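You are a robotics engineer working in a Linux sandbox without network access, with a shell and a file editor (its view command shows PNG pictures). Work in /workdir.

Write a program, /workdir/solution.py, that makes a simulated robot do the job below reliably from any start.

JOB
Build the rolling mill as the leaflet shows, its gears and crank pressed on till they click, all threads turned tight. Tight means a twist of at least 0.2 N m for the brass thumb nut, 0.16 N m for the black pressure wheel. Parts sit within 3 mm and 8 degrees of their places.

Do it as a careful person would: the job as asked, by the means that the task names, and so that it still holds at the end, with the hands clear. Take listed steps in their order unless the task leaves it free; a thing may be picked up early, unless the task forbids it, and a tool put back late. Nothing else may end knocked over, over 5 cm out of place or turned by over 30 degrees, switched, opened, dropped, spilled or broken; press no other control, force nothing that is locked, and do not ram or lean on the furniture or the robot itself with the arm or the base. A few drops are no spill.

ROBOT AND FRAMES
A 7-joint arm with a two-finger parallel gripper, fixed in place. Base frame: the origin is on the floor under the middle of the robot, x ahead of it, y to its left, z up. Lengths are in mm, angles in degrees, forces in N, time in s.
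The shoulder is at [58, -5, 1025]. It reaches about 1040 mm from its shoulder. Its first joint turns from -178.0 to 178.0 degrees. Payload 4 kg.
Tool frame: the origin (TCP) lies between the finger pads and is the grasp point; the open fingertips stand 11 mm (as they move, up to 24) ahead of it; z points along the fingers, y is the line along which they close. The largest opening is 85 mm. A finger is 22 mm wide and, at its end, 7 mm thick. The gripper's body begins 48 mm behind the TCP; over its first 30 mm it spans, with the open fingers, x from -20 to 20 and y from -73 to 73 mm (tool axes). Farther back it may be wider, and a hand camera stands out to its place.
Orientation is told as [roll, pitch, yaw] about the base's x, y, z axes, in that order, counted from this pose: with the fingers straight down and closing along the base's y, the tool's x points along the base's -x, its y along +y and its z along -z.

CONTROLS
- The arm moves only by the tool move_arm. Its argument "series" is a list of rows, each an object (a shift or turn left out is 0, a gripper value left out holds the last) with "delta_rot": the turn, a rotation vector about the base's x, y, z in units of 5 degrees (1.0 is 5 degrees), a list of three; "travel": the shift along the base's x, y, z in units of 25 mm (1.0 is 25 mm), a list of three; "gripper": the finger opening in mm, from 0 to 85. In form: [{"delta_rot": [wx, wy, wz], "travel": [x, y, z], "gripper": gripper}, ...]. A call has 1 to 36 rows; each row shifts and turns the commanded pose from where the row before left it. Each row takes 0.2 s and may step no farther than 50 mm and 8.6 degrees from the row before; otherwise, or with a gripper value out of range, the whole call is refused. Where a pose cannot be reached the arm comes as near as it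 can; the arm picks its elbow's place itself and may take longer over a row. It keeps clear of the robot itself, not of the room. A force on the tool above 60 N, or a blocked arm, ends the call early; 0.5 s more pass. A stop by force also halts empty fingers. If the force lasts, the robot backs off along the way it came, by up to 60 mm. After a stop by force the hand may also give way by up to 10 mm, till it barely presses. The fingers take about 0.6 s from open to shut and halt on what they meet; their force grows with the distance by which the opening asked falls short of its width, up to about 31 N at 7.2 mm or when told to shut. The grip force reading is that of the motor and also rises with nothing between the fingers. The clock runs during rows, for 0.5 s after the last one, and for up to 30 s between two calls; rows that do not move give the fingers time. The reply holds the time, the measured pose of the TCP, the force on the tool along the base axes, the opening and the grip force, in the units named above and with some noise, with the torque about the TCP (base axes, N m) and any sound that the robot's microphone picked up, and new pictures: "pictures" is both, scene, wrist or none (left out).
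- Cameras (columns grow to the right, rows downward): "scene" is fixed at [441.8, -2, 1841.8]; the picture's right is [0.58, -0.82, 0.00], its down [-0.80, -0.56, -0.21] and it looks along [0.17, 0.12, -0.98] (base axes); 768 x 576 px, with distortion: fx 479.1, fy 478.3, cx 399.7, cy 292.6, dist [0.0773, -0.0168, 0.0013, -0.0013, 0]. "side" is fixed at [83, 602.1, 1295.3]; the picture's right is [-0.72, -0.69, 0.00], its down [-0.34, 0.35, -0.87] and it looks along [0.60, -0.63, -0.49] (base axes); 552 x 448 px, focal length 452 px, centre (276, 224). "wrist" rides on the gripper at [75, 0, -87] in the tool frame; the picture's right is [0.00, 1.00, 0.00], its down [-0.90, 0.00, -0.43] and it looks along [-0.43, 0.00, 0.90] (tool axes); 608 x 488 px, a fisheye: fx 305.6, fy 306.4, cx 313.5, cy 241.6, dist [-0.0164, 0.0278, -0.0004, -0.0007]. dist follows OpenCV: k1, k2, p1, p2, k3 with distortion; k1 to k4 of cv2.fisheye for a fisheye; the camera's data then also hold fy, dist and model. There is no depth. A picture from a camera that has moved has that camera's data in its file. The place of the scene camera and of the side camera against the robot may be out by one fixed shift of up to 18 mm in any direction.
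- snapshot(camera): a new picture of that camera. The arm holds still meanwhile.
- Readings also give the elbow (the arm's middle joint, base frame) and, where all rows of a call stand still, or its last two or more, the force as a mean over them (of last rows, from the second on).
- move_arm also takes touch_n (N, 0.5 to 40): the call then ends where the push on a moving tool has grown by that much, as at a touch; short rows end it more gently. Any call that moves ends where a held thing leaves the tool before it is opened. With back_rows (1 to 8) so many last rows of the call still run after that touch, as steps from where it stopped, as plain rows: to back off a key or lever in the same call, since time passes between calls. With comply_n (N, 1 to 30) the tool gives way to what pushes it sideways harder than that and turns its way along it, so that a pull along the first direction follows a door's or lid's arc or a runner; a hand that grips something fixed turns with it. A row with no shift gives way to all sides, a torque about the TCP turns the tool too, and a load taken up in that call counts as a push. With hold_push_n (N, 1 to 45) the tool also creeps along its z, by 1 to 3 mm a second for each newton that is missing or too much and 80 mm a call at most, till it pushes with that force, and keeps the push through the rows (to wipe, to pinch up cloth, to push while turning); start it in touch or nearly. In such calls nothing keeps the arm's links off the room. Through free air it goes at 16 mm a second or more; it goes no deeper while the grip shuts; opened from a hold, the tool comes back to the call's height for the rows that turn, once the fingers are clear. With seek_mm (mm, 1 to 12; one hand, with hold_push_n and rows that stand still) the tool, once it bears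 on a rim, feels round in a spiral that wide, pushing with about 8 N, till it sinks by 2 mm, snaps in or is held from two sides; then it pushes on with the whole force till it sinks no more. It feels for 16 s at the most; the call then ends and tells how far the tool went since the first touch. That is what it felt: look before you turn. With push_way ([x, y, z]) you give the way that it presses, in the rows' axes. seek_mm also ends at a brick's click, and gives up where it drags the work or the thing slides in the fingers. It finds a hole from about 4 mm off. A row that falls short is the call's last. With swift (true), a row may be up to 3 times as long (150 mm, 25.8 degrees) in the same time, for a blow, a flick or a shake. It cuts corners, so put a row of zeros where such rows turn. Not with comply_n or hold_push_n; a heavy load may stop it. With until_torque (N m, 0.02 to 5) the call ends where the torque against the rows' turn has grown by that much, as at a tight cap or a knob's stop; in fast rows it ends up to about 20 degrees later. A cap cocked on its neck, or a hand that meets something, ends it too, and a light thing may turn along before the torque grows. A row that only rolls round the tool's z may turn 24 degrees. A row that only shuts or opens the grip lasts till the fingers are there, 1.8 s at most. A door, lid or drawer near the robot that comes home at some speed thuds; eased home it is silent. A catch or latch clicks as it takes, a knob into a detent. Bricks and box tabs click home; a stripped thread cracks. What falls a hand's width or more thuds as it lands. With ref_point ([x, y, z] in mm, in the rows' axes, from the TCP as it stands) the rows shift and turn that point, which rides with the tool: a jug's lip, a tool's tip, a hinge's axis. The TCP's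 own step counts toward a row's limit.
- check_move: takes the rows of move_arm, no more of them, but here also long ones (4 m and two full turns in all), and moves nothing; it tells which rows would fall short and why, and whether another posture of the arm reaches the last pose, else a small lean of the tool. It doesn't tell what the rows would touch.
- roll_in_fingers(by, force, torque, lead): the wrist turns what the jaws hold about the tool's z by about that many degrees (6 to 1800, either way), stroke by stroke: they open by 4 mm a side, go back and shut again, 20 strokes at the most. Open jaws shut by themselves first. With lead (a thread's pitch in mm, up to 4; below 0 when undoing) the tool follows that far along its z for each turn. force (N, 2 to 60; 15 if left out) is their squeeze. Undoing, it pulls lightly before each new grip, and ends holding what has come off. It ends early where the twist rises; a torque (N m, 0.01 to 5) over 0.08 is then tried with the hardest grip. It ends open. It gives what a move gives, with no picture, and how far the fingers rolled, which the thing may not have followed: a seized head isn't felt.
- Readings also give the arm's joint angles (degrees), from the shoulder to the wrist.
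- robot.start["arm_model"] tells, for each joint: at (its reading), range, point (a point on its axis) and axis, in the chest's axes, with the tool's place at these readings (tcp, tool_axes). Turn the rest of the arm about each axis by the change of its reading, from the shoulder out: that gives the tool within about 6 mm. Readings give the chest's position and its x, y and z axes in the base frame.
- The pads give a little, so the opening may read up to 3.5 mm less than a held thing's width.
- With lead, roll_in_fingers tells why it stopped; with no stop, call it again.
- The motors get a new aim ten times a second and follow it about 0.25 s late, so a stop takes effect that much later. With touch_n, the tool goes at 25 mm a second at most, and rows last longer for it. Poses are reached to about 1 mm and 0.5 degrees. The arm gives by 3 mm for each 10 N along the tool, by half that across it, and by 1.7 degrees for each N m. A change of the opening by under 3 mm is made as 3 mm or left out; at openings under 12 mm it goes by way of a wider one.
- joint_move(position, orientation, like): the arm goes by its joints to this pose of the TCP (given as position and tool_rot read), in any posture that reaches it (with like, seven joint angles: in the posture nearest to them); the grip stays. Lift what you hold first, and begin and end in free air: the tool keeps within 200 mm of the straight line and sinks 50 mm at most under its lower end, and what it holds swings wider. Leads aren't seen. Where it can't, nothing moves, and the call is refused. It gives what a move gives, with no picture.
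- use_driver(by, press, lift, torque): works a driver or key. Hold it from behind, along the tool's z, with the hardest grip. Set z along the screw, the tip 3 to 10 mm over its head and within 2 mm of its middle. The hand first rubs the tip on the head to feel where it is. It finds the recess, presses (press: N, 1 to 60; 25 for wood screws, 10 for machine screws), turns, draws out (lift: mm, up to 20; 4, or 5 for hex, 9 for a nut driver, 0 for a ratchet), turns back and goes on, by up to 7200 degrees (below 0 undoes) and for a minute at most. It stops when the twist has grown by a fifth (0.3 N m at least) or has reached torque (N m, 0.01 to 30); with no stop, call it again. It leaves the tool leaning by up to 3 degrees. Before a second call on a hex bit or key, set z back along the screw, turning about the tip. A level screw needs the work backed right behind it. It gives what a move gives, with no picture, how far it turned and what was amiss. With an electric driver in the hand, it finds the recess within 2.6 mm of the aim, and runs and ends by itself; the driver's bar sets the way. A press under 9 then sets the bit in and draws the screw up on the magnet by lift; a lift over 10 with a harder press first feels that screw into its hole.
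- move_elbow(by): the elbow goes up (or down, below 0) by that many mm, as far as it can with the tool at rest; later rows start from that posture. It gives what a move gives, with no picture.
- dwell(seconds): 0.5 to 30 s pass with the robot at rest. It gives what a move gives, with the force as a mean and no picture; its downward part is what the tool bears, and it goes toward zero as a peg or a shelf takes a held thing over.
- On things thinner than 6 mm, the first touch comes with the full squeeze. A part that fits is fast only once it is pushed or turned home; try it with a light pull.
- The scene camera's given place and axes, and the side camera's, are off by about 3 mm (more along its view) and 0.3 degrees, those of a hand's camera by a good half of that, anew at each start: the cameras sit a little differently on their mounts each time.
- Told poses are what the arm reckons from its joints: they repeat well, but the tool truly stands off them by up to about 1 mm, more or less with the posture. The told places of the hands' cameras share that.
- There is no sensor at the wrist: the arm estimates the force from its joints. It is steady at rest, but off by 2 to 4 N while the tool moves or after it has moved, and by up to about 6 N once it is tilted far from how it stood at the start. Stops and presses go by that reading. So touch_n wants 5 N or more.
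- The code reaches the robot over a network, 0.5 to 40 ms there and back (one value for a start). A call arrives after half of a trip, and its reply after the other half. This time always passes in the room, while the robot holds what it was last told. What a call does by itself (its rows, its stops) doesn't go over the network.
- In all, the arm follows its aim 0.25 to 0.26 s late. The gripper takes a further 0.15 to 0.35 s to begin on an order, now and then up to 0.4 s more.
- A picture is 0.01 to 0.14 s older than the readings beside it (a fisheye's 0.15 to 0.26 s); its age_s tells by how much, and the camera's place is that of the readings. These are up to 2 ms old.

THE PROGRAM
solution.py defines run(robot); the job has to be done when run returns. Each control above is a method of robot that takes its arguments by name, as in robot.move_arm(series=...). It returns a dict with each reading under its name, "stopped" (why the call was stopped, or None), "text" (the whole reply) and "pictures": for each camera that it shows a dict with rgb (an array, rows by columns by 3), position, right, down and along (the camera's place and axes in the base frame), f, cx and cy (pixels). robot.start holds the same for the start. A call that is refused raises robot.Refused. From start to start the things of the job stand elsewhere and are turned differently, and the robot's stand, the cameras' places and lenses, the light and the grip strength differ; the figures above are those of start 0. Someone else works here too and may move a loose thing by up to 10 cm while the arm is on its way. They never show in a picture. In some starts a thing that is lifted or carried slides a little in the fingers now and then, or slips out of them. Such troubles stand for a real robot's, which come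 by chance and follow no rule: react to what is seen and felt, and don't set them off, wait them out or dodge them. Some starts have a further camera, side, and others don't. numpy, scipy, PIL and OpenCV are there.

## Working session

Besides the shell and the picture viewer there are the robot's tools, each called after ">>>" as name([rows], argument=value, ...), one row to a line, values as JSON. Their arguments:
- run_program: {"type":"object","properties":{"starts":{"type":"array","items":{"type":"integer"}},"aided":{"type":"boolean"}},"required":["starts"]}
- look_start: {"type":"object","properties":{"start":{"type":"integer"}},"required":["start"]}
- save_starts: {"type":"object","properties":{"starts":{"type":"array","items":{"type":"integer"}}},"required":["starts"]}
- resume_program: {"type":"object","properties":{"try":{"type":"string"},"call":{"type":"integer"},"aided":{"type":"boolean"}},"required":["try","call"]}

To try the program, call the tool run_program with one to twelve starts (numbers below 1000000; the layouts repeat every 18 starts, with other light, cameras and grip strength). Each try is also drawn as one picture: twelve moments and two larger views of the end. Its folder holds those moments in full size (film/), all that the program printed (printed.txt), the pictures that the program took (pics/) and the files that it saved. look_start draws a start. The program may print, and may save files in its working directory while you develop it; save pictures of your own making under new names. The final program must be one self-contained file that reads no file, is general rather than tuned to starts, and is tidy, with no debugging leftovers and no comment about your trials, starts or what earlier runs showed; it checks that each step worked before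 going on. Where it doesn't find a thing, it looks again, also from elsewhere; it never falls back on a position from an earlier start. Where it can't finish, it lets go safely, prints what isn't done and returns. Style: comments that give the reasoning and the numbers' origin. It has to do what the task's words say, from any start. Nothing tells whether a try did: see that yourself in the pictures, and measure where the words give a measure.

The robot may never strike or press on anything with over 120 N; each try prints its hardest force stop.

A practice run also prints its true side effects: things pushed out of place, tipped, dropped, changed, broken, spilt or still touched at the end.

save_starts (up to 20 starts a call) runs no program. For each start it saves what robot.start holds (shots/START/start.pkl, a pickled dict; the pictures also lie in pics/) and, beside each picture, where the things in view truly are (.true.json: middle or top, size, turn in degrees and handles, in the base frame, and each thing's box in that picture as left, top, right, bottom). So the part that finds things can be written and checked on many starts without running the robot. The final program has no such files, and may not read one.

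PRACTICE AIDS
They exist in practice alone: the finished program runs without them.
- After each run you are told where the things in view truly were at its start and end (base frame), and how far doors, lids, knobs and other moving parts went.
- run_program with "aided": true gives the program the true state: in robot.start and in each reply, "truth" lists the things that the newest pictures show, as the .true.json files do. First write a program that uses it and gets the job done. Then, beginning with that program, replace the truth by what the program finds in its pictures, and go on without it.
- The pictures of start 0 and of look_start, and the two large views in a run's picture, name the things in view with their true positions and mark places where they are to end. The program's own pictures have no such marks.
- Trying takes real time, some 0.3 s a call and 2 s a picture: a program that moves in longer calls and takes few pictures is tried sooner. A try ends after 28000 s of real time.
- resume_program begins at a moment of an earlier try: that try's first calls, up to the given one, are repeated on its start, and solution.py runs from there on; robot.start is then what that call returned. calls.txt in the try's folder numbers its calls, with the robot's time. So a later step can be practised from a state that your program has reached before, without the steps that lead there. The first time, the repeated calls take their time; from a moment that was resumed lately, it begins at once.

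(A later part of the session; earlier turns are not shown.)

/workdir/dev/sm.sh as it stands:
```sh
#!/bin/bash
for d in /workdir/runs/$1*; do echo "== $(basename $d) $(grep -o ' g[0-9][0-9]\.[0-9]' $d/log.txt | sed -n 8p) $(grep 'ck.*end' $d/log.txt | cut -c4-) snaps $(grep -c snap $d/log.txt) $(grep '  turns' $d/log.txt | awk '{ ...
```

>>> run_program(starts=[90,91,93,95,96,99,100,101,104,107], aided=true)

```text
start 90: the program ran to its end; ended at 1083 s after 386 calls; force stops 0; side effects: none; picture: runs/026_start90/film.png
truly, at the start (base frame, mm): 
truly, at the end (base frame, mm): bronze bearing middle [683.0, 67.0, 784.0], turned 135.0 degrees; black spacer block middle [683.0, 67.0, 811.0], turned 135.0 degrees; bronze bearing middle [623.0, 127.0, 839.0], turned -45.0 degrees; steel feed table middle [621.0, 65.0, 806.0], turned 135.0 degrees; bronze bearing middle [623.0, 127.0, 784.0], turned 135.0 degrees; black spacer block middle [623.0, 126.0, 811.0], turned -45.0 degrees; bronze bearing middle [683.0, 67.0, 839.0], turned -45.0 degrees; steel feed table middle [685.0, 129.0, 806.0], turned 135.0 degrees; long steel roll middle [665.0, 85.0, 794.0], turned 45.0 degrees; short steel roll middle [657.0, 93.0, 829.0], turned -135.0 degrees; green mill bridge middle [654.0, 97.0, 870.0], turned -45.0 degrees; silver handle wheel middle [654.0, 97.0, 890.0], turned 137.0 degrees; brass thumb nut middle [707.0, 92.0, 876.0], turned -141.0 degrees; brass thumb nut middle [598.0, 102.0, 876.0], turned 25.0 degrees; black pressure wheel middle [624.0, 127.0, 876.0], turned -39.0 degrees; black pressure wheel middle [683.0, 67.0, 876.0], turned -131.0 degrees

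start 91: the program ran to its end; ended at 1725 s after 510 calls; force stops 0; side effects: none; picture: runs/026_start91/film.png
truly, at the start (base frame, mm): 
truly, at the end (base frame, mm): bronze bearing middle [516.0, 304.0, 784.0], turned -45.0 degrees; black spacer block middle [577.0, 244.0, 811.0], turned 135.0 degrees; bronze bearing middle [576.0, 244.0, 839.0], turned -45.0 degrees; steel feed table middle [578.0, 306.0, 806.0], turned 135.0 degrees; bronze bearing middle [576.0, 244.0, 784.0], turned 135.0 degrees; black spacer block middle [517.0, 303.0, 811.0], turned 135.0 degrees; bronze bearing middle [517.0, 304.0, 839.0], turned -45.0 degrees; steel feed table middle [515.0, 242.0, 806.0], turned 134.0 degrees; long steel roll middle [557.0, 263.0, 794.0], turned 45.0 degrees; short steel roll middle [551.0, 269.0, 829.0], turned 45.0 degrees; green mill bridge middle [667.0, 448.0, 757.0], turned 160.0 degrees; silver handle wheel middle [943.0, 140.0, 759.0], turned -169.0 degrees; brass thumb nut middle [385.0, 274.0, 748.0], turned 180.0 degrees; brass thumb nut middle [466.0, 196.0, 748.0], turned -177.0 degrees; black pressure wheel middle [581.0, 73.0, 762.0], turned -102.0 degrees; black pressure wheel middle [628.0, 147.0, 762.0], turned 56.0 degrees
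FAILED Trouble('the top plate could not be brought to its place')

start 93: the program ran to its end; ended at 1236 s after 436 calls; force stops 0; side effects: none; picture: runs/026_start93/film.png
truly, at the start (base frame, mm): 
truly, at the end (base frame, mm): bronze bearing middle [552.0, 268.0, 784.0], turned -45.0 degrees; black spacer block middle [611.0, 208.0, 811.0], turned -45.0 degrees; bronze bearing middle [552.0, 268.0, 839.0], turned -45.0 degrees; steel feed table middle [550.0, 207.0, 806.0], turned -45.0 degrees; bronze bearing middle [611.0, 208.0, 784.0], turned -45.0 degrees; black spacer block middle [552.0, 268.0, 811.0], turned 135.0 degrees; bronze bearing middle [612.0, 208.0, 839.0], turned 135.0 degrees; steel feed table middle [614.0, 270.0, 806.0], turned -45.0 degrees; long steel roll middle [592.0, 228.0, 794.0], turned 45.0 degrees; short steel roll middle [586.0, 234.0, 829.0], turned -135.0 degrees; green mill bridge middle [582.0, 239.0, 870.0], turned -44.0 degrees; silver handle wheel middle [581.0, 239.0, 890.0], turned -43.0 degrees; brass thumb nut middle [527.0, 243.0, 876.0], turned 86.0 degrees; brass thumb nut middle [636.0, 234.0, 876.0], turned -48.0 degrees; black pressure wheel middle [552.0, 268.0, 876.0], turned -179.0 degrees; black pressure wheel middle [612.0, 209.0, 876.0], turned 78.0 degrees

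start 95: the program ran to its end; ended at 903 s after 336 calls; force stops 0; side effects: none; picture: runs/026_start95/film.png
truly, at the start (base frame, mm): 
truly, at the end (base frame, mm): bronze bearing middle [623.0, 268.0, 784.0], turned -44.0 degrees; black spacer block middle [682.0, 208.0, 811.0], turned 135.0 degrees; bronze bearing middle [352.0, 368.0, 747.0], turned -69.0 degrees; steel feed table middle [860.0, 213.0, 745.0], turned 12.0 degrees; bronze bearing middle [682.0, 209.0, 784.0], turned -45.0 degrees; black spacer block middle [623.0, 268.0, 811.0], turned 135.0 degrees; bronze bearing middle [623.0, 268.0, 839.0], turned -45.0 degrees; steel feed table middle [527.0, 180.0, 745.0], turned 14.0 degrees; long steel roll middle [663.0, 228.0, 794.0], turned 45.0 degrees; short steel roll middle [658.0, 233.0, 829.0], turned -135.0 degrees; green mill bridge middle [981.0, 103.0, 758.0], turned -67.0 degrees; silver handle wheel middle [744.0, -30.0, 759.0], turned 87.0 degrees; brass thumb nut middle [745.0, 61.0, 748.0], turned -43.0 degrees; brass thumb nut middle [663.0, 121.0, 748.0], turned 99.0 degrees; black pressure wheel middle [609.0, -12.0, 762.0], turned -43.0 degrees; black pressure wheel middle [843.0, -68.0, 755.0], turned -107.0 degrees
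FAILED Trouble('the upper bearing could not be brought to its place')

start 96: the program ran to its end; ended at 939 s after 349 calls; force stops 0; side effects: none; picture: runs/026_start96/film.png
truly, at the start (base frame, mm): 
truly, at the end (base frame, mm): black spacer block middle [517.0, 304.0, 811.0], turned -46.0 degrees; bronze bearing middle [517.0, 304.0, 839.0], turned -45.0 degrees; steel feed table middle [578.0, 306.0, 806.0], turned 135.0 degrees; bronze bearing middle [517.0, 304.0, 784.0], turned 135.0 degrees; black spacer block middle [576.0, 244.0, 811.0], turned 135.0 degrees; bronze bearing middle [576.0, 244.0, 839.0], turned -45.0 degrees; steel feed table middle [515.0, 242.0, 806.0], turned 135.0 degrees; long steel roll middle [557.0, 263.0, 794.0], turned 45.0 degrees; short steel roll middle [551.0, 270.0, 829.0], turned 45.0 degrees; green mill bridge middle [547.0, 275.0, 870.0], turned -45.0 degrees; silver handle wheel middle [547.0, 275.0, 890.0], turned -45.0 degrees; brass thumb nut middle [492.0, 279.0, 876.0], turned -49.0 degrees; brass thumb nut middle [601.0, 269.0, 876.0], turned 42.0 degrees; black pressure wheel middle [576.0, 245.0, 876.0], turned -95.0 degrees; black pressure wheel middle [517.0, 304.0, 876.0], turned 66.0 degrees; brass gear middle [589.0, 231.0, 794.0], turned 45.0 degrees

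start 99: the program ran to its end; ended at 1120 s after 324 calls; force stops 0; side effects: none; picture: runs/026_start99/film.png
truly, at the start (base frame, mm): 
truly, at the end (base frame, mm): bronze bearing middle [588.0, 162.0, 784.0], turned -45.0 degrees; black spacer block middle [647.0, 103.0, 811.0], turned -45.0 degrees; bronze bearing middle [647.0, 102.0, 839.0], turned 135.0 degrees; steel feed table middle [586.0, 100.0, 806.0], turned -45.0 degrees; bronze bearing middle [647.0, 102.0, 784.0], turned 134.0 degrees; black spacer block middle [587.0, 162.0, 811.0], turned -45.0 degrees; bronze bearing middle [587.0, 162.0, 839.0], turned -45.0 degrees; steel feed table middle [649.0, 164.0, 806.0], turned 137.0 degrees; long steel roll middle [629.0, 121.0, 794.0], turned 45.0 degrees; short steel roll middle [623.0, 127.0, 829.0], turned 45.0 degrees; green mill bridge middle [708.0, 292.0, 757.0], turned 113.0 degrees; silver handle wheel middle [1018.0, 90.0, 759.0], turned -52.0 degrees; brass thumb nut middle [583.0, 268.0, 748.0], turned 145.0 degrees; brass thumb nut middle [710.0, -198.0, 748.0], turned -69.0 degrees; black pressure wheel middle [967.0, -19.0, 758.0], turned -35.0 degrees; black pressure wheel middle [912.0, -223.0, 762.0], turned 89.0 degrees
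FAILED Trouble('the top plate could not be brought to its place')

start 100: the program ran to its end; ended at 1152 s after 427 calls; force stops 0; side effects: none; picture: runs/026_start100/film.png
truly, at the start (base frame, mm): 
truly, at the end (base frame, mm): bronze bearing middle [541.0, 280.0, 784.0], turned 135.0 degrees; black spacer block middle [541.0, 280.0, 811.0], turned -45.0 degrees; bronze bearing middle [541.0, 280.0, 839.0], turned -45.0 degrees; steel feed table middle [479.0, 278.0, 806.0], turned -45.0 degrees; bronze bearing middle [482.0, 339.0, 784.0], turned 134.0 degrees; black spacer block middle [482.0, 339.0, 811.0], turned -45.0 degrees; bronze bearing middle [481.0, 339.0, 839.0], turned -46.0 degrees; steel feed table middle [542.0, 341.0, 806.0], turned 135.0 degrees; long steel roll middle [522.0, 299.0, 794.0], turned -135.0 degrees; short steel roll middle [516.0, 305.0, 829.0], turned -135.0 degrees; green mill bridge middle [511.0, 310.0, 870.0], turned 136.0 degrees; silver handle wheel middle [512.0, 310.0, 890.0], turned 136.0 degrees; brass thumb nut middle [566.0, 304.0, 876.0], turned 78.0 degrees; brass thumb nut middle [457.0, 314.0, 876.0], turned 167.0 degrees; black pressure wheel middle [481.0, 339.0, 876.0], turned -104.0 degrees; black pressure wheel middle [541.0, 280.0, 876.0], turned 141.0 degrees

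start 101: the program ran to its end; ended at 1369 s after 549 calls; force stops 0; side effects: none; picture: runs/026_start101/film.png
truly, at the start (base frame, mm): 
truly, at the end (base frame, mm): bronze bearing middle [647.0, 244.0, 784.0], turned 135.0 degrees; black spacer block middle [588.0, 304.0, 811.0], turned 135.0 degrees; bronze bearing middle [647.0, 244.0, 839.0], turned -44.0 degrees; steel feed table middle [585.0, 242.0, 806.0], turned -45.0 degrees; bronze bearing middle [588.0, 304.0, 784.0], turned -45.0 degrees; black spacer block middle [647.0, 244.0, 811.0], turned 134.0 degrees; bronze bearing middle [588.0, 304.0, 839.0], turned -46.0 degrees; steel feed table middle [648.0, 306.0, 806.0], turned -45.0 degrees; long steel roll middle [628.0, 263.0, 794.0], turned 45.0 degrees; short steel roll middle [621.0, 270.0, 829.0], turned 45.0 degrees; green mill bridge middle [617.0, 274.0, 870.0], turned 135.0 degrees; silver handle wheel middle [617.0, 274.0, 890.0], turned -42.0 degrees; brass thumb nut middle [563.0, 279.0, 876.0], turned 109.0 degrees; brass thumb nut middle [672.0, 269.0, 876.0], turned -146.0 degrees; black pressure wheel middle [647.0, 244.0, 876.0], turned -130.0 degrees; black pressure wheel middle [587.0, 304.0, 876.0], turned 88.0 degrees
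FAILED Trouble('the crank could not be brought to its place')

start 104: the program ran to its end; ended at 1146 s after 420 calls; force stops 0; side effects: none; picture: runs/026_start104/film.png
truly, at the start (base frame, mm): 
truly, at the end (base frame, mm): bronze bearing middle [576.0, 173.0, 784.0], turned -45.0 degrees; black spacer block middle [516.0, 233.0, 811.0], turned -45.0 degrees; bronze bearing middle [517.0, 233.0, 839.0], turned -45.0 degrees; steel feed table middle [578.0, 235.0, 806.0], turned -45.0 degrees; bronze bearing middle [516.0, 233.0, 784.0], turned -45.0 degrees; black spacer block middle [577.0, 173.0, 811.0], turned 135.0 degrees; bronze bearing middle [576.0, 173.0, 839.0], turned 136.0 degrees; steel feed table middle [515.0, 171.0, 806.0], turned -45.0 degrees; long steel roll middle [557.0, 193.0, 794.0], turned 46.0 degrees; short steel roll middle [551.0, 199.0, 829.0], turned -135.0 degrees; green mill bridge middle [547.0, 203.0, 870.0], turned -45.0 degrees; silver handle wheel middle [547.0, 203.0, 890.0], turned 137.0 degrees; brass thumb nut middle [601.0, 198.0, 876.0], turned 51.0 degrees; brass thumb nut middle [492.0, 208.0, 876.0], turned 30.0 degrees; black pressure wheel middle [518.0, 233.0, 876.0], turned -169.0 degrees; black pressure wheel middle [577.0, 174.0, 876.0], turned -130.0 degrees

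start 107: the program ran to its end; ended at 1274 s after 506 calls; force stops 0; side effects: mill screw0 on the floor; picture: runs/026_start107/film.png
truly, at the start (base frame, mm): 
truly, at the end (base frame, mm): bronze bearing middle [682.0, 209.0, 784.0], turned 135.0 degrees; black spacer block middle [682.0, 209.0, 811.0], turned 135.0 degrees; bronze bearing middle [623.0, 268.0, 839.0], turned -45.0 degrees; steel feed table middle [621.0, 206.0, 806.0], turned 135.0 degrees; bronze bearing middle [622.0, 268.0, 784.0], turned -46.0 degrees; black spacer block middle [623.0, 268.0, 811.0], turned -45.0 degrees; bronze bearing middle [682.0, 209.0, 839.0], turned -45.0 degrees; steel feed table middle [684.0, 270.0, 806.0], turned 135.0 degrees; long steel roll middle [664.0, 227.0, 794.0], turned -135.0 degrees; short steel roll middle [658.0, 233.0, 829.0], turned -135.0 degrees; green mill bridge middle [652.0, 239.0, 870.0], turned -45.0 degrees; silver handle wheel middle [641.0, 81.0, 759.0], turned -64.0 degrees; brass thumb nut middle [707.0, 234.0, 876.0], turned 138.0 degrees; brass thumb nut middle [598.0, 243.0, 876.0], turned 60.0 degrees; black pressure wheel middle [-506.0, -681.0, 15.0], turned -91.0 degrees; black pressure wheel middle [622.0, 269.0, 876.0], turned -171.0 degrees
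FAILED Trouble('the pressure wheel could not be brought to its place')
```

```bash
cd /workdir; wc -l src/*; ls runs | tail -12
```

```text
    12 src/00_head.py
   202 src/10_geom.py
    41 src/20_shapes.py
   126 src/25_parts.py
   210 src/30_view.py
   197 src/40_arm.py
   343 src/50_bench.py
   283 src/60_plan.py
    43 src/65_steps.py
   594 src/70_builder.py
  2051 total
024_start88
025_start0
026_start100
026_start101
026_start104
026_start107
026_start90
026_start91
026_start93
026_start95
026_start96
026_start99
```

```bash
cd /workdir; dev/sm.sh 026 | cut -c1-220 | head -150; grep "TEE PRESSED" runs/026_*/log.txt; grep -c unseated runs/026_*/log.txt
```

```text
== 026_start100  g37.9 ck 427 end real 1590s cpu 135s snaps 3 
DROP lower bearing [-45.53 106.83  64.59]
TROUBLE dropped on purpose
EXAMINE lower bearing  1.58 [-17.04 106.61   7.5 ]
TROUBLE a move ended early: stopped in row 3: the held thing left the tool; the commanded pose is now the measured one
EXAMINE lower bearing  1.54 [-16.04 106.28   7.5 ]
SLID short roller 2
heard: thud | stopped in row 9: the held thing left the tool; the commanded pose is now the measured one
TROUBLE a move ended early: stopped in row 9: the held thing left the tool; the commanded pose is now the measured one
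EXAMINE upper bearing  1.52 [-104.53  -54.85   10.93]
DROP upper bearing [-161.69 -120.39   65.1 ]
TROUBLE dropped on purpose
EXAMINE upper bearing  1.51 [-161.55 -120.62   11.14]
DROP steel table [ -1.48 -69.77 135.43]
TROUBLE dropped on purpose
EXAMINE steel table  1.81 [  11.77 -119.43    5.  ]
DROP top plate [116.26  88.28  88.6 ]
TROUBLE dropped on purpose
EXAMINE top plate  0.0 [-360.97  350.36   18.  ]
EXAMINE top plate  1.83 [116.61  89.05  18.  ]
DROP pressure wheel [ 190.77 -202.12   77.7 ]
TROUBLE dropped on purpose
EXAMINE pressure wheel  1.4 [ 191.02 -202.07   22.2 ]
TROUBLE a move ended early: stopped in row 2: the held thing left the tool; the commanded pose is now the measured one
EXAMINE centre gear  0.0 [-185.5   279.81   19.35]
EXAMINE centre gear  1.38 [292.01 277.16  19.35]
DROP crank [ 321.29 -101.73   82.04]
TROUBLE dropped on purpose
EXAMINE crank  1.49 [374.03 -92.43   8.92]
== 026_start101  g39.3  snaps 2 
DROP spacer [-135.25   37.61   72.6 ]
TROUBLE dropped on purpose
EXAMINE spacer  1.64 [-135.2    37.42   17.5 ]
DROP spacer [-34.76 112.55  72.22]
TROUBLE dropped on purpose
EXAMINE spacer  1.71 [-34.46 112.96  17.5 ]
DROP steel table [ 276.19 -130.76   75.55]
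TROUBLE dropped on purpose
EXAMINE steel table  1.69 [ 265.22 -139.36    5.  ]
SLID top plate 4
DROP thumb nut [  37.8  -129.79   63.  ]
TROUBLE dropped on purpose
EXAMINE thumb nut  1.5 [  22.76 -191.86    8.  ]
DROP thumb nut [ 117.52 -114.51   70.99]
TROUBLE dropped on purpose
EXAMINE thumb nut  1.59 [ 153.93 -103.31    8.  ]
DROP centre gear [ 188.87 -112.32   75.16]
TROUBLE dropped on purpose
EXAMINE centre gear  1.3 [ 187.75 -115.17   21.82]
DROP crank [236.65 -64.12  90.97]
TROUBLE dropped on purpose
EXAMINE crank  1.39 [229.48 -13.99   8.92]
TROUBLE a move ended early: stopped in row 26: the held thing left the tool; the commanded pose is now the measured one
heard: thud
TROUBLE the crank is nowhere to be seen
TROUBLE the crank is nowhere to be seen
TROUBLE the crank is nowhere to be seen
TROUBLE the crank is nowhere to be seen
TROUBLE the crank is nowhere to be seen
TROUBLE the crank is nowhere to be seen
TROUBLE the crank is nowhere to be seen
TROUBLE the crank is nowhere to be seen
TROUBLE the crank is nowhere to be seen
TROUBLE the crank is nowhere to be seen
TROUBLE the crank is nowhere to be seen
FAILED Traceback (most recent call last):
== 026_start104  g39.8 ck 420 end real 1610s cpu 134s snaps 3 
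DROP upper bearing [-73.56   1.23 139.7 ]
heard: thud
TROUBLE dropped on purpose
EXAMINE upper bearing  1.53 [-195.27   12.99    7.5 ]
DROP steel table [ 210.01 -130.33   75.59]
TROUBLE dropped on purpose
EXAMINE steel table  1.63 [ 212.8  -144.77    5.  ]
EXAMINE pressure wheel  1.43 [ 159.78 -189.36   19.43]
DROP thumb nut [-170.98 -106.42   61.7 ]
TROUBLE dropped on purpose
EXAMINE thumb nut  1.53 [-206.79 -100.65    9.63]
DROP thumb nut [148.86  85.13  68.07]
TROUBLE dropped on purpose
EXAMINE thumb nut  1.51 [148.01  84.53  12.19]
DROP pressure wheel [  13.43 -120.95   77.3 ]
TROUBLE dropped on purpose
EXAMINE pressure wheel  1.38 [  13.65 -120.38   22.2 ]
DROP pressure wheel [ 160.13 -127.63   76.13]
TROUBLE dropped on purpose
EXAMINE pressure wheel  0.12 [-19.14  35.83 103.49]
EXAMINE pressure wheel  1.39 [ 179.43 -110.97   17.81]
DROP centre gear [ 320.06 -128.83   74.25]
TROUBLE dropped on purpose
EXAMINE centre gear  1.37 [ 318.12 -124.32   19.35]
DROP crank [206.97 257.3   81.71]
TROUBLE dropped on purpose
EXAMINE crank  1.55 [167.29 226.88   8.92]
== 026_start107  g29.3  snaps 0 
SLID lower bearing 2
DROP long roller [-129.94   92.34   74.97]
TROUBLE dropped on purpose
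EXAMINE long roller  1.49 [-130.43   91.63   17.  ]
SHOVE long roller (array([-213.43,   91.63,    3.22]), array([50., -0.,  0.]))
EXAMINE long roller  1.67 [-81.77  88.97  17.  ]
SLID spacer 4
DROP spacer [-113.88 -112.56   72.  ]
TROUBLE dropped on purpose
EXAMINE spacer  1.51 [-113.67 -112.79   17.5 ]
TROUBLE a move ended early: stopped in row 7: the held thing left the tool; the commanded pose is now the measured one
EXAMINE spacer  1.64 [ -56.58 -112.67   17.5 ]
SLID spacer 2
SLID upper bearing 2
DROP upper bearing [108.61  25.5  127.7 ]
heard: thud
TROUBLE dropped on purpose
EXAMINE upper bearing  1.59 [126.84  31.96  10.  ]
TROUBLE the pressure wheel is not where it was
EXAMINE pressure wheel  1.39 [ 243.52 -190.83   15.84]
TROUBLE a move ended early: stopped in row 12: the held thing left the tool; the commanded pose is now the measured one
EXAMINE thumb nut  1.62 [-101.82  -81.6    12.19]
DROP pressure wheel [ 216.56 -186.05   73.61]
heard: thud, thud
heard: thud
TROUBLE dropped on purpose
SLID pressure wheel 1
TROUBLE the pressure wheel is nowhere to be seen
TROUBLE the pressure wheel is nowhere to be seen
TROUBLE the pressure wheel is nowhere to be seen
TROUBLE the pressure wheel is nowhere to be seen
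TROUBLE the pressure wheel is nowhere to be seen
TROUBLE the pressure wheel is nowhere to be seen
TROUBLE the pressure wheel is nowhere to be seen
TROUBLE the pressure wheel is nowhere to be seen
TROUBLE the pressure wheel is nowhere to be seen
TROUBLE the pressure wheel is nowhere to be seen
TROUBLE the pressure wheel is nowhere to be seen
TROUBLE the pressure wheel is nowhere to be seen
TROUBLE the pressure wheel is nowhere to be seen
TROUBLE the pressure wheel is nowhere to be seen
FAILED Traceback (most recent call last):
== 026_start90  g35.3 ck 386 end real 1529s cpu 118s snaps 3 
DROP lower bearing [ 92.25 -78.23  94.9 ]
TROUBLE dropped on purpose
EXAMINE lower bearing  1.61 [ 92.31 -78.37  10.  ]
DROP upper bearing [-134.96  -20.79   70.9 ]
TROUBLE dropped on purpose
EXAMINE upper bearing  1.67 [-134.65  -21.27   10.  ]
TROUBLE a move ended early: stopped in row 14: the held thing left the tool; the commanded pose is now the measured one
EXAMINE steel table  1.82 [-100.06   53.87    5.  ]
DROP thumb nut [-53.67 -43.96 167.7 ]
heard: thud
TROUBLE dropped on purpose
EXAMINE thumb nut  1.58 [-207.76 -169.7     8.  ]
runs/026_start100/log.txt:TEE PRESSED []
runs/026_start101/log.txt:TEE PRESSED []
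runs/026_start104/log.txt:TEE PRESSED []
runs/026_start90/log.txt:TEE PRESSED []
runs/026_start93/log.txt:TEE PRESSED []
runs/026_start96/log.txt:TEE PRESSED []
runs/026_start100/log.txt:0
runs/026_start101/log.txt:0
runs/026_start104/log.txt:0
runs/026_start107/log.txt:0
runs/026_start90/log.txt:0
runs/026_start91/log.txt:0
runs/026_start93/log.txt:0
runs/026_start95/log.txt:0
runs/026_start96/log.txt:0
runs/026_start99/log.txt:0
```

```bash
cd /workdir; cat src/70_builder.py | head -330
```

```text
# ---------------------------------------------------------------- the work

LEVEL_FIT = [4, 4, 0, 0, 0, 6]      # a thing on the table can only shift and turn in its plane
WIDE = (7, 5, 4, 3, 2, 1.5, 1.5)    # search widths in pixels for a pose that may be 3 mm out
CARRY = 25          # mm a row with a part in the hand, so that one that slips is not flung
BERTH = 125         # the frame's base reaches 90 mm from its middle, and a part 35 mm from the fingers
PARKING = [0, -110, 340]    # in front of the mill, and higher than the leaflet
# Places (mill axes) whose pictures together cover the table from two sides.
SURVEY = [(-210, 70), (-210, -110), (0, -130), (190, -110), (370, -110), (370, 120), (190, 100), (0, 100)]


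class Builder:
    def __init__(self, robot):
        self.robot, self.arm = robot, Arm(robot)
        self.bench = self.planner = None
        self.held = self.width = self.in_hand = self.first_sight = None
        self.way_out = 30 * Z
        self.last_seen = None       # where to begin looking for a missing part
        self.given_up = []          # the kinds that the last search did not turn up

    # ---- looking

    def spot_mill(self, picture):
        """The frame's rough pose in the scene camera's picture, and how well it matches."""
        view = View(picture)
        _, red, yellow = tint(2 * np.log(view.image)).transpose(2, 0, 1)
        green = cv2.morphologyEx(((red < -0.18) & (yellow > 0.03)).astype(np.uint8), cv2.MORPH_CLOSE, np.ones((3, 3)))
        _, _, stats, centres = cv2.connectedComponentsWithStats(green)
        found = []
        for k in np.argsort(-stats[1:, cv2.CC_STAT_AREA])[:3] + 1:
            # The search begins at a usual table's height, 750 mm, and the fit corrects it.
            foot = view.on_level(centres[k], 800) - 50 * Z
            poses = search(view, FRAME, [shift(foot) @ turn(Z, yaw) for yaw in range(0, 180, 10)], 70)
            found += [fit_pose([view], FRAME, pose, [10, 10, 10, 0, 0, 5]) for pose in poses[:4]]
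        pose, score = max(found, key=lambda entry: entry[1], default=(np.eye(4), 0))
        # The frame looks the same from both sides; its front is the side that the robot stands on.
        return pose @ turn(Z, 180 * (apply(inv(pose), self.arm.shoulder)[1] > 0)), score

    def find_mill(self):
        """The frame's pose, confirmed with the hand's camera from above, and that picture."""
        arm, picture = self.arm, self.robot.start["pictures"]["scene"]
        for swing in (25, -50, 25):
            mill, score = self.spot_mill(picture)
            print('scene', mill[:3, 3], score) #DEV
            if score > 0.3:
                toward = unit((arm.shoulder - mill[:3, 3]) * [1, 1, 0])
                arm.unwind(mill[:3, 3] + 110 * toward + 340 * Z)
                view = arm.look(arm.stance(mill[:3, 3] + 60 * toward + 300 * Z))
                poses = search(view, FRAME, [shift(0, 0, z) @ mill for z in range(-40, 41, 10)], 30)
                score, mill = best(fit_pose([view], FRAME, pose, [10, 10, 10, 0, 0, 3], reaches=WIDE)[::-1]
                                   for pose in poses[:3])
                print('wrist', mill[:3, 3], score) #DEV
                if score > 0.35:
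                    return mill, view
            # The arm itself may be what hides it.
            aside = shift(arm.shoulder) @ turn(Z, swing) @ shift(-arm.shoulder) @ arm.aim
            arm.go(aside)
            picture = self.robot.snapshot(camera="scene")["pictures"]["scene"]
        raise Trouble("the mill's frame is not to be seen")

    def get_bearings(self):
        """Finds the frame, how the camera sits on the hand, the table and all the parts."""
        arm = self.arm
        mill, *views = self.find_mill()
        for spin in (100, 0, -100):
            pose = arm.stance(mill[:3, 3] + 190 * Z, 0, spin) @ shift(-20, 0, 0)
            views.append(arm.look(*arm.sweep(arm.aim, pose)))
        self.bench = bench = Bench(mill)
        self.planner = Planner(arm, bench)
        self.last_seen = mill[:3, 3]
        views += [self.look_at(apply(mill, [x, y, 0]), 340) for x, y in SURVEY]
        self.calibrate(views, 10)
        bench.map_table(views)
        bench.take_stock(views)
        bench.find_block(views)
        bench.note_stands()
        # Pictures from above cannot tell a higher table from a camera that sits lower on the hand.
        rise = shift(0, 0, self.feel_table() - bench.level)
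        bench.mill, arm.mount = rise @ bench.mill, inv(rise) @ arm.mount
        for thing in bench.things:
            thing.pose = rise @ thing.pose
        self.calibrate(views, 0)
        print('mill', bench.mill[:3, 3], 'rise', rise[2, 3], 'missing', [k.name for k in bench.missing()]) #DEV
        self.find_missing(views)
        bench.note_stands()

    def calibrate(self, views, height_spread):
        """Fits the frame's pose and the camera's place on the hand to views from many sides."""
        mill, mount = self.bench.mill, self.arm.mount
        terms = [(view, visible_edges(view, FRAME, mill),
                  lambda x, tool=view.tool: inv(tool @ nudge(mount, x[6:])) @ nudge(mill, x[:6])) for view in views]
        x, score = fit_edges(terms, [10, 10, height_spread, 0, 0, 3, 3, 3, 3, 0.3, 0.3, 0.3], WIDE)
        print('mount', x, score) #DEV
        self.bench.mill, self.arm.mount = nudge(mill, x[:6]), nudge(mount, x[6:])
        for view in views:
            view.pose = view.tool @ self.arm.mount

    def feel_table(self):
        """The table's height, from a light touch of the shut fingertips on bare wood."""
        arm, bench = self.arm, self.bench
        spots = self.planner.spots(Thing(NUT, bench.mill))
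        poses = [(arm.stance(spot + tip_reach(0) * Z), cost) for spot, cost in spots]
        for pose, _ in sorted(poses, key=lambda entry: entry[1] + arm.strain(entry[0]))[:3]:
            arm.go(*self.way_to(shift(0, 0, 50) @ pose), grip=0, rest=2)
            if arm.move(shift(0, 0, 7) @ pose, touch_n=8) is None:
                arm.move(shift(0, 0, -8) @ pose, touch_n=6, pace=2)
            level = arm.place[2] - tip_reach(0)
            arm.go(shift(0, 0, 60) @ pose)
            if abs(level - bench.level) < 5:
                return level
        return bench.level

    def look_at(self, point, distance):
        """A picture of a point from as steeply above it as the arm can reach."""
        arm = self.arm
        for lean in range(5, 75, 5):
            pose = arm.stance(point, lean) @ shift(-arm.mount[:3, 3] - distance * unit([-0.1, 0, 1]))
            pose[2, 3] = max(pose[2, 3], self.bench.level + 215)
            if arm.strain(pose) < 1.5:
                break
        return arm.look(*self.way_to(arm.within_reach(pose)), grip=85)

    def look_closely(self, thing, wanted, opening=85, orientations=()):
        """A near picture that shows much of a thing; wanted rates the direction from it to the camera."""
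        arm, middle = self.arm, thing.middle
        stances = [arm.stance(middle, lean, spin) for lean in range(0, 80, 12) for spin in (0, -90, 90)]
        options = []
        for k, stance in enumerate([at(pose, middle) for pose in orientations] + stances):
            for x, y, distance in itertools.product((0, -0.2, -0.45), (0, -0.6, 0.6), (140, 180, 240)):
                pose = stance @ shift(-arm.mount[:3, 3] - distance * unit([x, y, 1]))
                merit = wanted(-stance[:3, :3] @ unit([x, y, 1])) + 0.3 * (k < len(orientations))
                options.append((merit - distance / 300 - 0.2 * abs(y) - 0.15 * arm.strain(pose)
                                - norm(turn_between(stances[0], pose)) / 1000, pose))
        points = apply(thing.pose, thing.shape.core[:60])
        nearby = [(shape, pose) for shape, pose in self.bench.solids(thing)
                  if norm(pose[:3, 3] - middle) < shape.radius + 90]
        choice = -np.inf, None
        for merit, pose in sorted(options, key=lambda option: -option[0]):
            if merit <= choice[0]:
                break
            if self.headroom(pose) > 45 and self.clearance(pose, 12) > 11:
                eye = apply(pose, arm.mount[:3, 3])
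                hidden = np.any([shape.hides(apply(inv(place), points), apply(inv(place), eye))
                                 for shape, place in nearby + [(hand_shape(opening, 3.0), pose)]], 0)
                choice = best([choice, (merit - 2 * hidden.mean(), pose)])
        if choice[1] is None:
            return self.look_at(middle, 300)
        return arm.look(*self.way_to(choice[1]), grip=opening)

    def look_round(self, thing, count):
        """Takes near pictures of a thing, each from a new side, and yields those taken so far."""
        views = []
        for _ in range(count):
            sides = [unit(view.eye - thing.middle) for view in views] or [Z]
            views.append(self.look_closely(thing, lambda way: min(45, *(angle_between(way, s) for s in sides)) / 30))
            yield views

    def examine(self, kind, point):
        """Looks whether a missing part lies at a point, and how."""
        *_, views = self.look_round(Thing(PATCH, shift(point)), 3)
        score, thing = self.bench.make_out(views, kind, point)
        print('EXAMINE', kind.name, [v.n for v in views], point.tolist(), round(score, 2), apply(inv(self.bench.mill), thing.middle)); tr(self, thing) #DEV
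        if score > 1.05:
            thing.examined = True
            self.bench.things.append(thing)

    def find_missing(self, views=()):
        """Follows up what the given views show of the missing parts, then looks round where one
        was seen last, then all over the table."""
        bench, views, tried = self.bench, list(views), []
        x, y, _ = apply(inv(bench.mill), self.last_seen)
        stops = [(x - 70, y), (x + 70, y), (x, y - 90), (x, y + 90)] + SURVEY
        while True:
            for kind, point in bench.leads(views) if len(views) > 1 else ():
                if kind in bench.missing() and all(k is not kind or norm(p - point) > 30 for k, p in tried):
                    tried.append((kind, point))
                    self.examine(kind, point)
            if not bench.missing() or not stops:
                break
            x, y = stops.pop(0)
            views = views[-2:] + [self.look_at(apply(bench.mill, [np.clip(x, -280, 380), np.clip(y, -140, 130), 0]), 300)]
            bench.audit(views[-1])
        self.given_up = bench.missing()

    # ---- moving

    def bodies(self, pose):
        """What moves with the tool."""
        if self.held is None:
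            return [(BUSY_HAND, pose)]
        return [(hand_shape(self.arm.opening), pose), (self.held.shape, pose @ self.in_hand)]

    def clearance(self, pose, enough):
        return min(self.planner.room(shape, place, self.held, enough=enough) for shape, place in self.bodies(pose))

    def headroom(self, pose):
        return min(apply(place, shape.points)[:, 2].min() for shape, place in self.bodies(pose)) - self.bench.level

    def round_mill(self, a, b):
        """Places between a and b (mill axes) that keep the way as far from the mill as its ends are,
        up to BERTH, so that a part is not carried over the open frame."""
        berth = min(BERTH, norm(a[:2]), norm(b[:2]))
        if norm(np.linspace(a, b, 20)[:, :2]).min() >= 0.9 * berth:
            return []
        via = apply(turn(Z, heading(a) + wrap(heading(b) - heading(a)) / 2), [berth, 0, (a[2] + b[2]) / 2])
        return [*self.round_mill(a, via), via, *self.round_mill(via, b)]

    def detour(self, pose):
        """The places by which a held part goes to a pose: it leaves or enters the mill by the nearest side."""
        back = inv(self.bench.mill)
        a, b = (apply(back @ tool @ self.in_hand, [0, 0, 0]) for tool in (self.arm.aim, pose))
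        ends = []
        for end, other in ((a, b), (b, a)):
            out = end * [1, 1, 0] if norm(end[:2]) > 10 else np.sign(other[1]) * Y
            ends.append(max(BERTH, norm(end[:2])) * unit(out) + end[2] * Z)
        places = np.array([ends[0], *self.round_mill(*ends), ends[1]])
        offsets = np.linspace(apply(back, self.arm.aim[:3, 3]) - a, apply(back, pose[:3, 3]) - b, len(places))
        return apply(self.bench.mill, places + offsets)

    def way_to(self, pose):
        """Poses up, across and down to a pose. A part is carried no higher than it takes to clear
        the tallest loose one, 45 mm, and the mill, so that it would not fall far."""
        arm = self.arm
        steps, heights = [arm.aim] + arm.sweep(arm.aim, pose, self.detour(pose) if self.held else ()), []

        def raised(step, height):
            step = arm.within_reach(at(step, [*step[:2, 3], height]), 10)
            wall = min(self.planner.wall_gap(shape, place) for shape, place in self.bodies(step))
            return shift(min(wall - 10, 0) * self.bench.mill[:3, 0]) @ step

        for step in steps:
            low = 55 - self.headroom(step)
            levels = step[2, 3] + (low if self.held else max(low, 0)) + np.arange(0, 200, 15)
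            needed = self.clearance(raised(step, levels[-1]), 14) - 0.5
            heights.append(next(z for z in levels if self.clearance(raised(step, z), 14) > needed))
        return [*map(raised, steps, ndimage.maximum_filter1d(heights, 3)), pose]

    # ---- taking and putting down

    def lose(self, thing, point):
        self.last_seen = np.array(point)
        self.bench.things = [t for t in self.bench.things if t is not thing]

    def pick(self, leg, lift):
        """Takes the part of a leg, after a last look at it, and draws it away by lift."""
        arm, bench, thing, grip, pose = self.arm, self.bench, leg.thing, leg.grip, leg.pose
        tool = pose @ grip.pose
        opening, _ = self.planner.opening(tool, grip.width, thing)
        # Seen from straight above, its place does not depend on its exact height.
        view = self.look_closely(thing, lambda way: 2 * way[2], opening, [tool])
        turned = [nudge(pose, [0, 0, 0, 0, 0, yaw]) for yaw in range(-6, 7, 3)]
        guesses = [pose] + search(view, thing.shape, turned, 7)[:2]
        seen, edges = max((fit_pose([view], thing.shape, guess, LEVEL_FIT, bench.solids(thing), WIDE[1:])
                           for guess in guesses), key=lambda entry: entry[1])
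        if thing.kind.yaws(pose, 90)[-1] == 0:
            seen = at(pose, seen[:3, 3])
        thing.pose, tool = seen, seen @ grip.pose
        print('seen', view.n, seen[:3, 3] - pose[:3, 3], turn_between(pose, seen)[2:], round(edges, 2), bench.presence(view, thing)); tr(self, thing) #DEV
        gone = bench.audit(view)
        if edges < 0.5 * thing.kind.sharpness and not thing.examined:
            gone.append(thing)
        if gone:
            self.lose(gone[-1], gone[-1].middle)
            raise Trouble(f"the {gone[-1].kind.name} is not where it was")
        top = apply(seen, thing.shape.points)[:, 2].max()
        near = shift(0, 0, top + 6 - apply(tool, hand_shape(opening).corners)[:, 2].min()) @ tool
        arm.go(*self.way_to(near), grip=opening, rest=2)
        if arm.feel(tool) < 3:
            in_hand = inv(arm.pose) @ seen
            if grip.rough:
                arm.move(grip=0, rest=2)    # the part may jerk round, which ends the call
            view = arm.look(grip=0)
            # The pads give by up to 3.5 mm. As they shut, they centre the part between them.
            if -4 < arm.opening - grip.width < 2.5 or grip.rough and not arm.empty():
                self.in_hand = shift(0, -apply(in_hand, grip.pose[:3, 3])[1], 0) @ in_hand
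                self.held, self.width, thing.examined = thing, arm.opening, False
                self.first_sight = view
                dump_hand(self, view, 'grip') #DEV
                return arm.go(arm.within_reach(shift(lift) @ arm.aim), pace=15)
        self.lose(thing, thing.middle)
        raise Trouble(f"the fingers missed the {thing.kind.name}")

    def let_go(self, pose, way, play=PLAY):
        """Opens, draws back and notes the part's pose."""
        arm, thing = self.arm, self.held
        arm.go(grip=self.width + play, rest=2)
        thing.pose, self.held = pose, None
        arm.go(arm.within_reach(shift(40 * way) @ arm.aim), pace=15)

    def set_down(self, pose):
        arm = self.arm
        tool = pose @ inv(self.in_hand)
        arm.go(*self.way_to(shift(0, 0, 20) @ tool), pace=CARRY, rest=2)
        arm.feel(shift(0, 0, -1) @ tool)
        self.let_go(pose, Z, self.planner.opening(tool, self.width, self.held, (16, PLAY))[0] - self.width)

    def shove(self, thing):
        """Pushes a part out of a tight spot, if that can be done, and has it looked for anew."""
        arm = self.arm
        tool, stroke = self.planner.shove(thing)
        print('SHOVE', thing.kind.name, tool is not None and (apply(inv(self.bench.mill) @ tool, [0, 0, 24]), inv(self.bench.mill)[:3, :3] @ stroke)) #DEV
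        if tool is not None:
            arm.go(*self.way_to(arm.within_reach(shift(0, 0, 150) @ tool)), grip=0, rest=3)
            arm.go(shift(0, 0, 70) @ tool, rest=2)
            if arm.feel(tool) < 6:
                arm.move(shift(stroke) @ arm.aim, touch_n=15)
            arm.go(arm.within_reach(shift(0, 0, 100) @ arm.aim), pace=CARRY)
        self.lose(thing, thing.middle)

    def clear_up(self):
        """After a mishap: puts back what is still held, or notes its loss, and gets the hand clear."""
        arm = self.arm
        if self.held and not arm.empty():
            try:
                arm.go(arm.within_reach(shift(self.way_out) @ arm.aim), pace=15)
                return self.set_down(self.held.pose)
            except Trouble:
                # Failing that, it is lowered onto whatever is beneath it.
                if not arm.empty():
                    arm.feel(shift(0, 0, -self.headroom(arm.aim)) @ arm.aim)
        if self.held:
            self.lose(self.held, arm.place)
            self.held = None
        if arm.opening > 3:
            arm.move(grip=arm.opening + PLAY, rest=2)
        arm.move(arm.within_reach(shift(0, 0, 40) @ arm.aim), pace=15)

    # ---- putting in
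```

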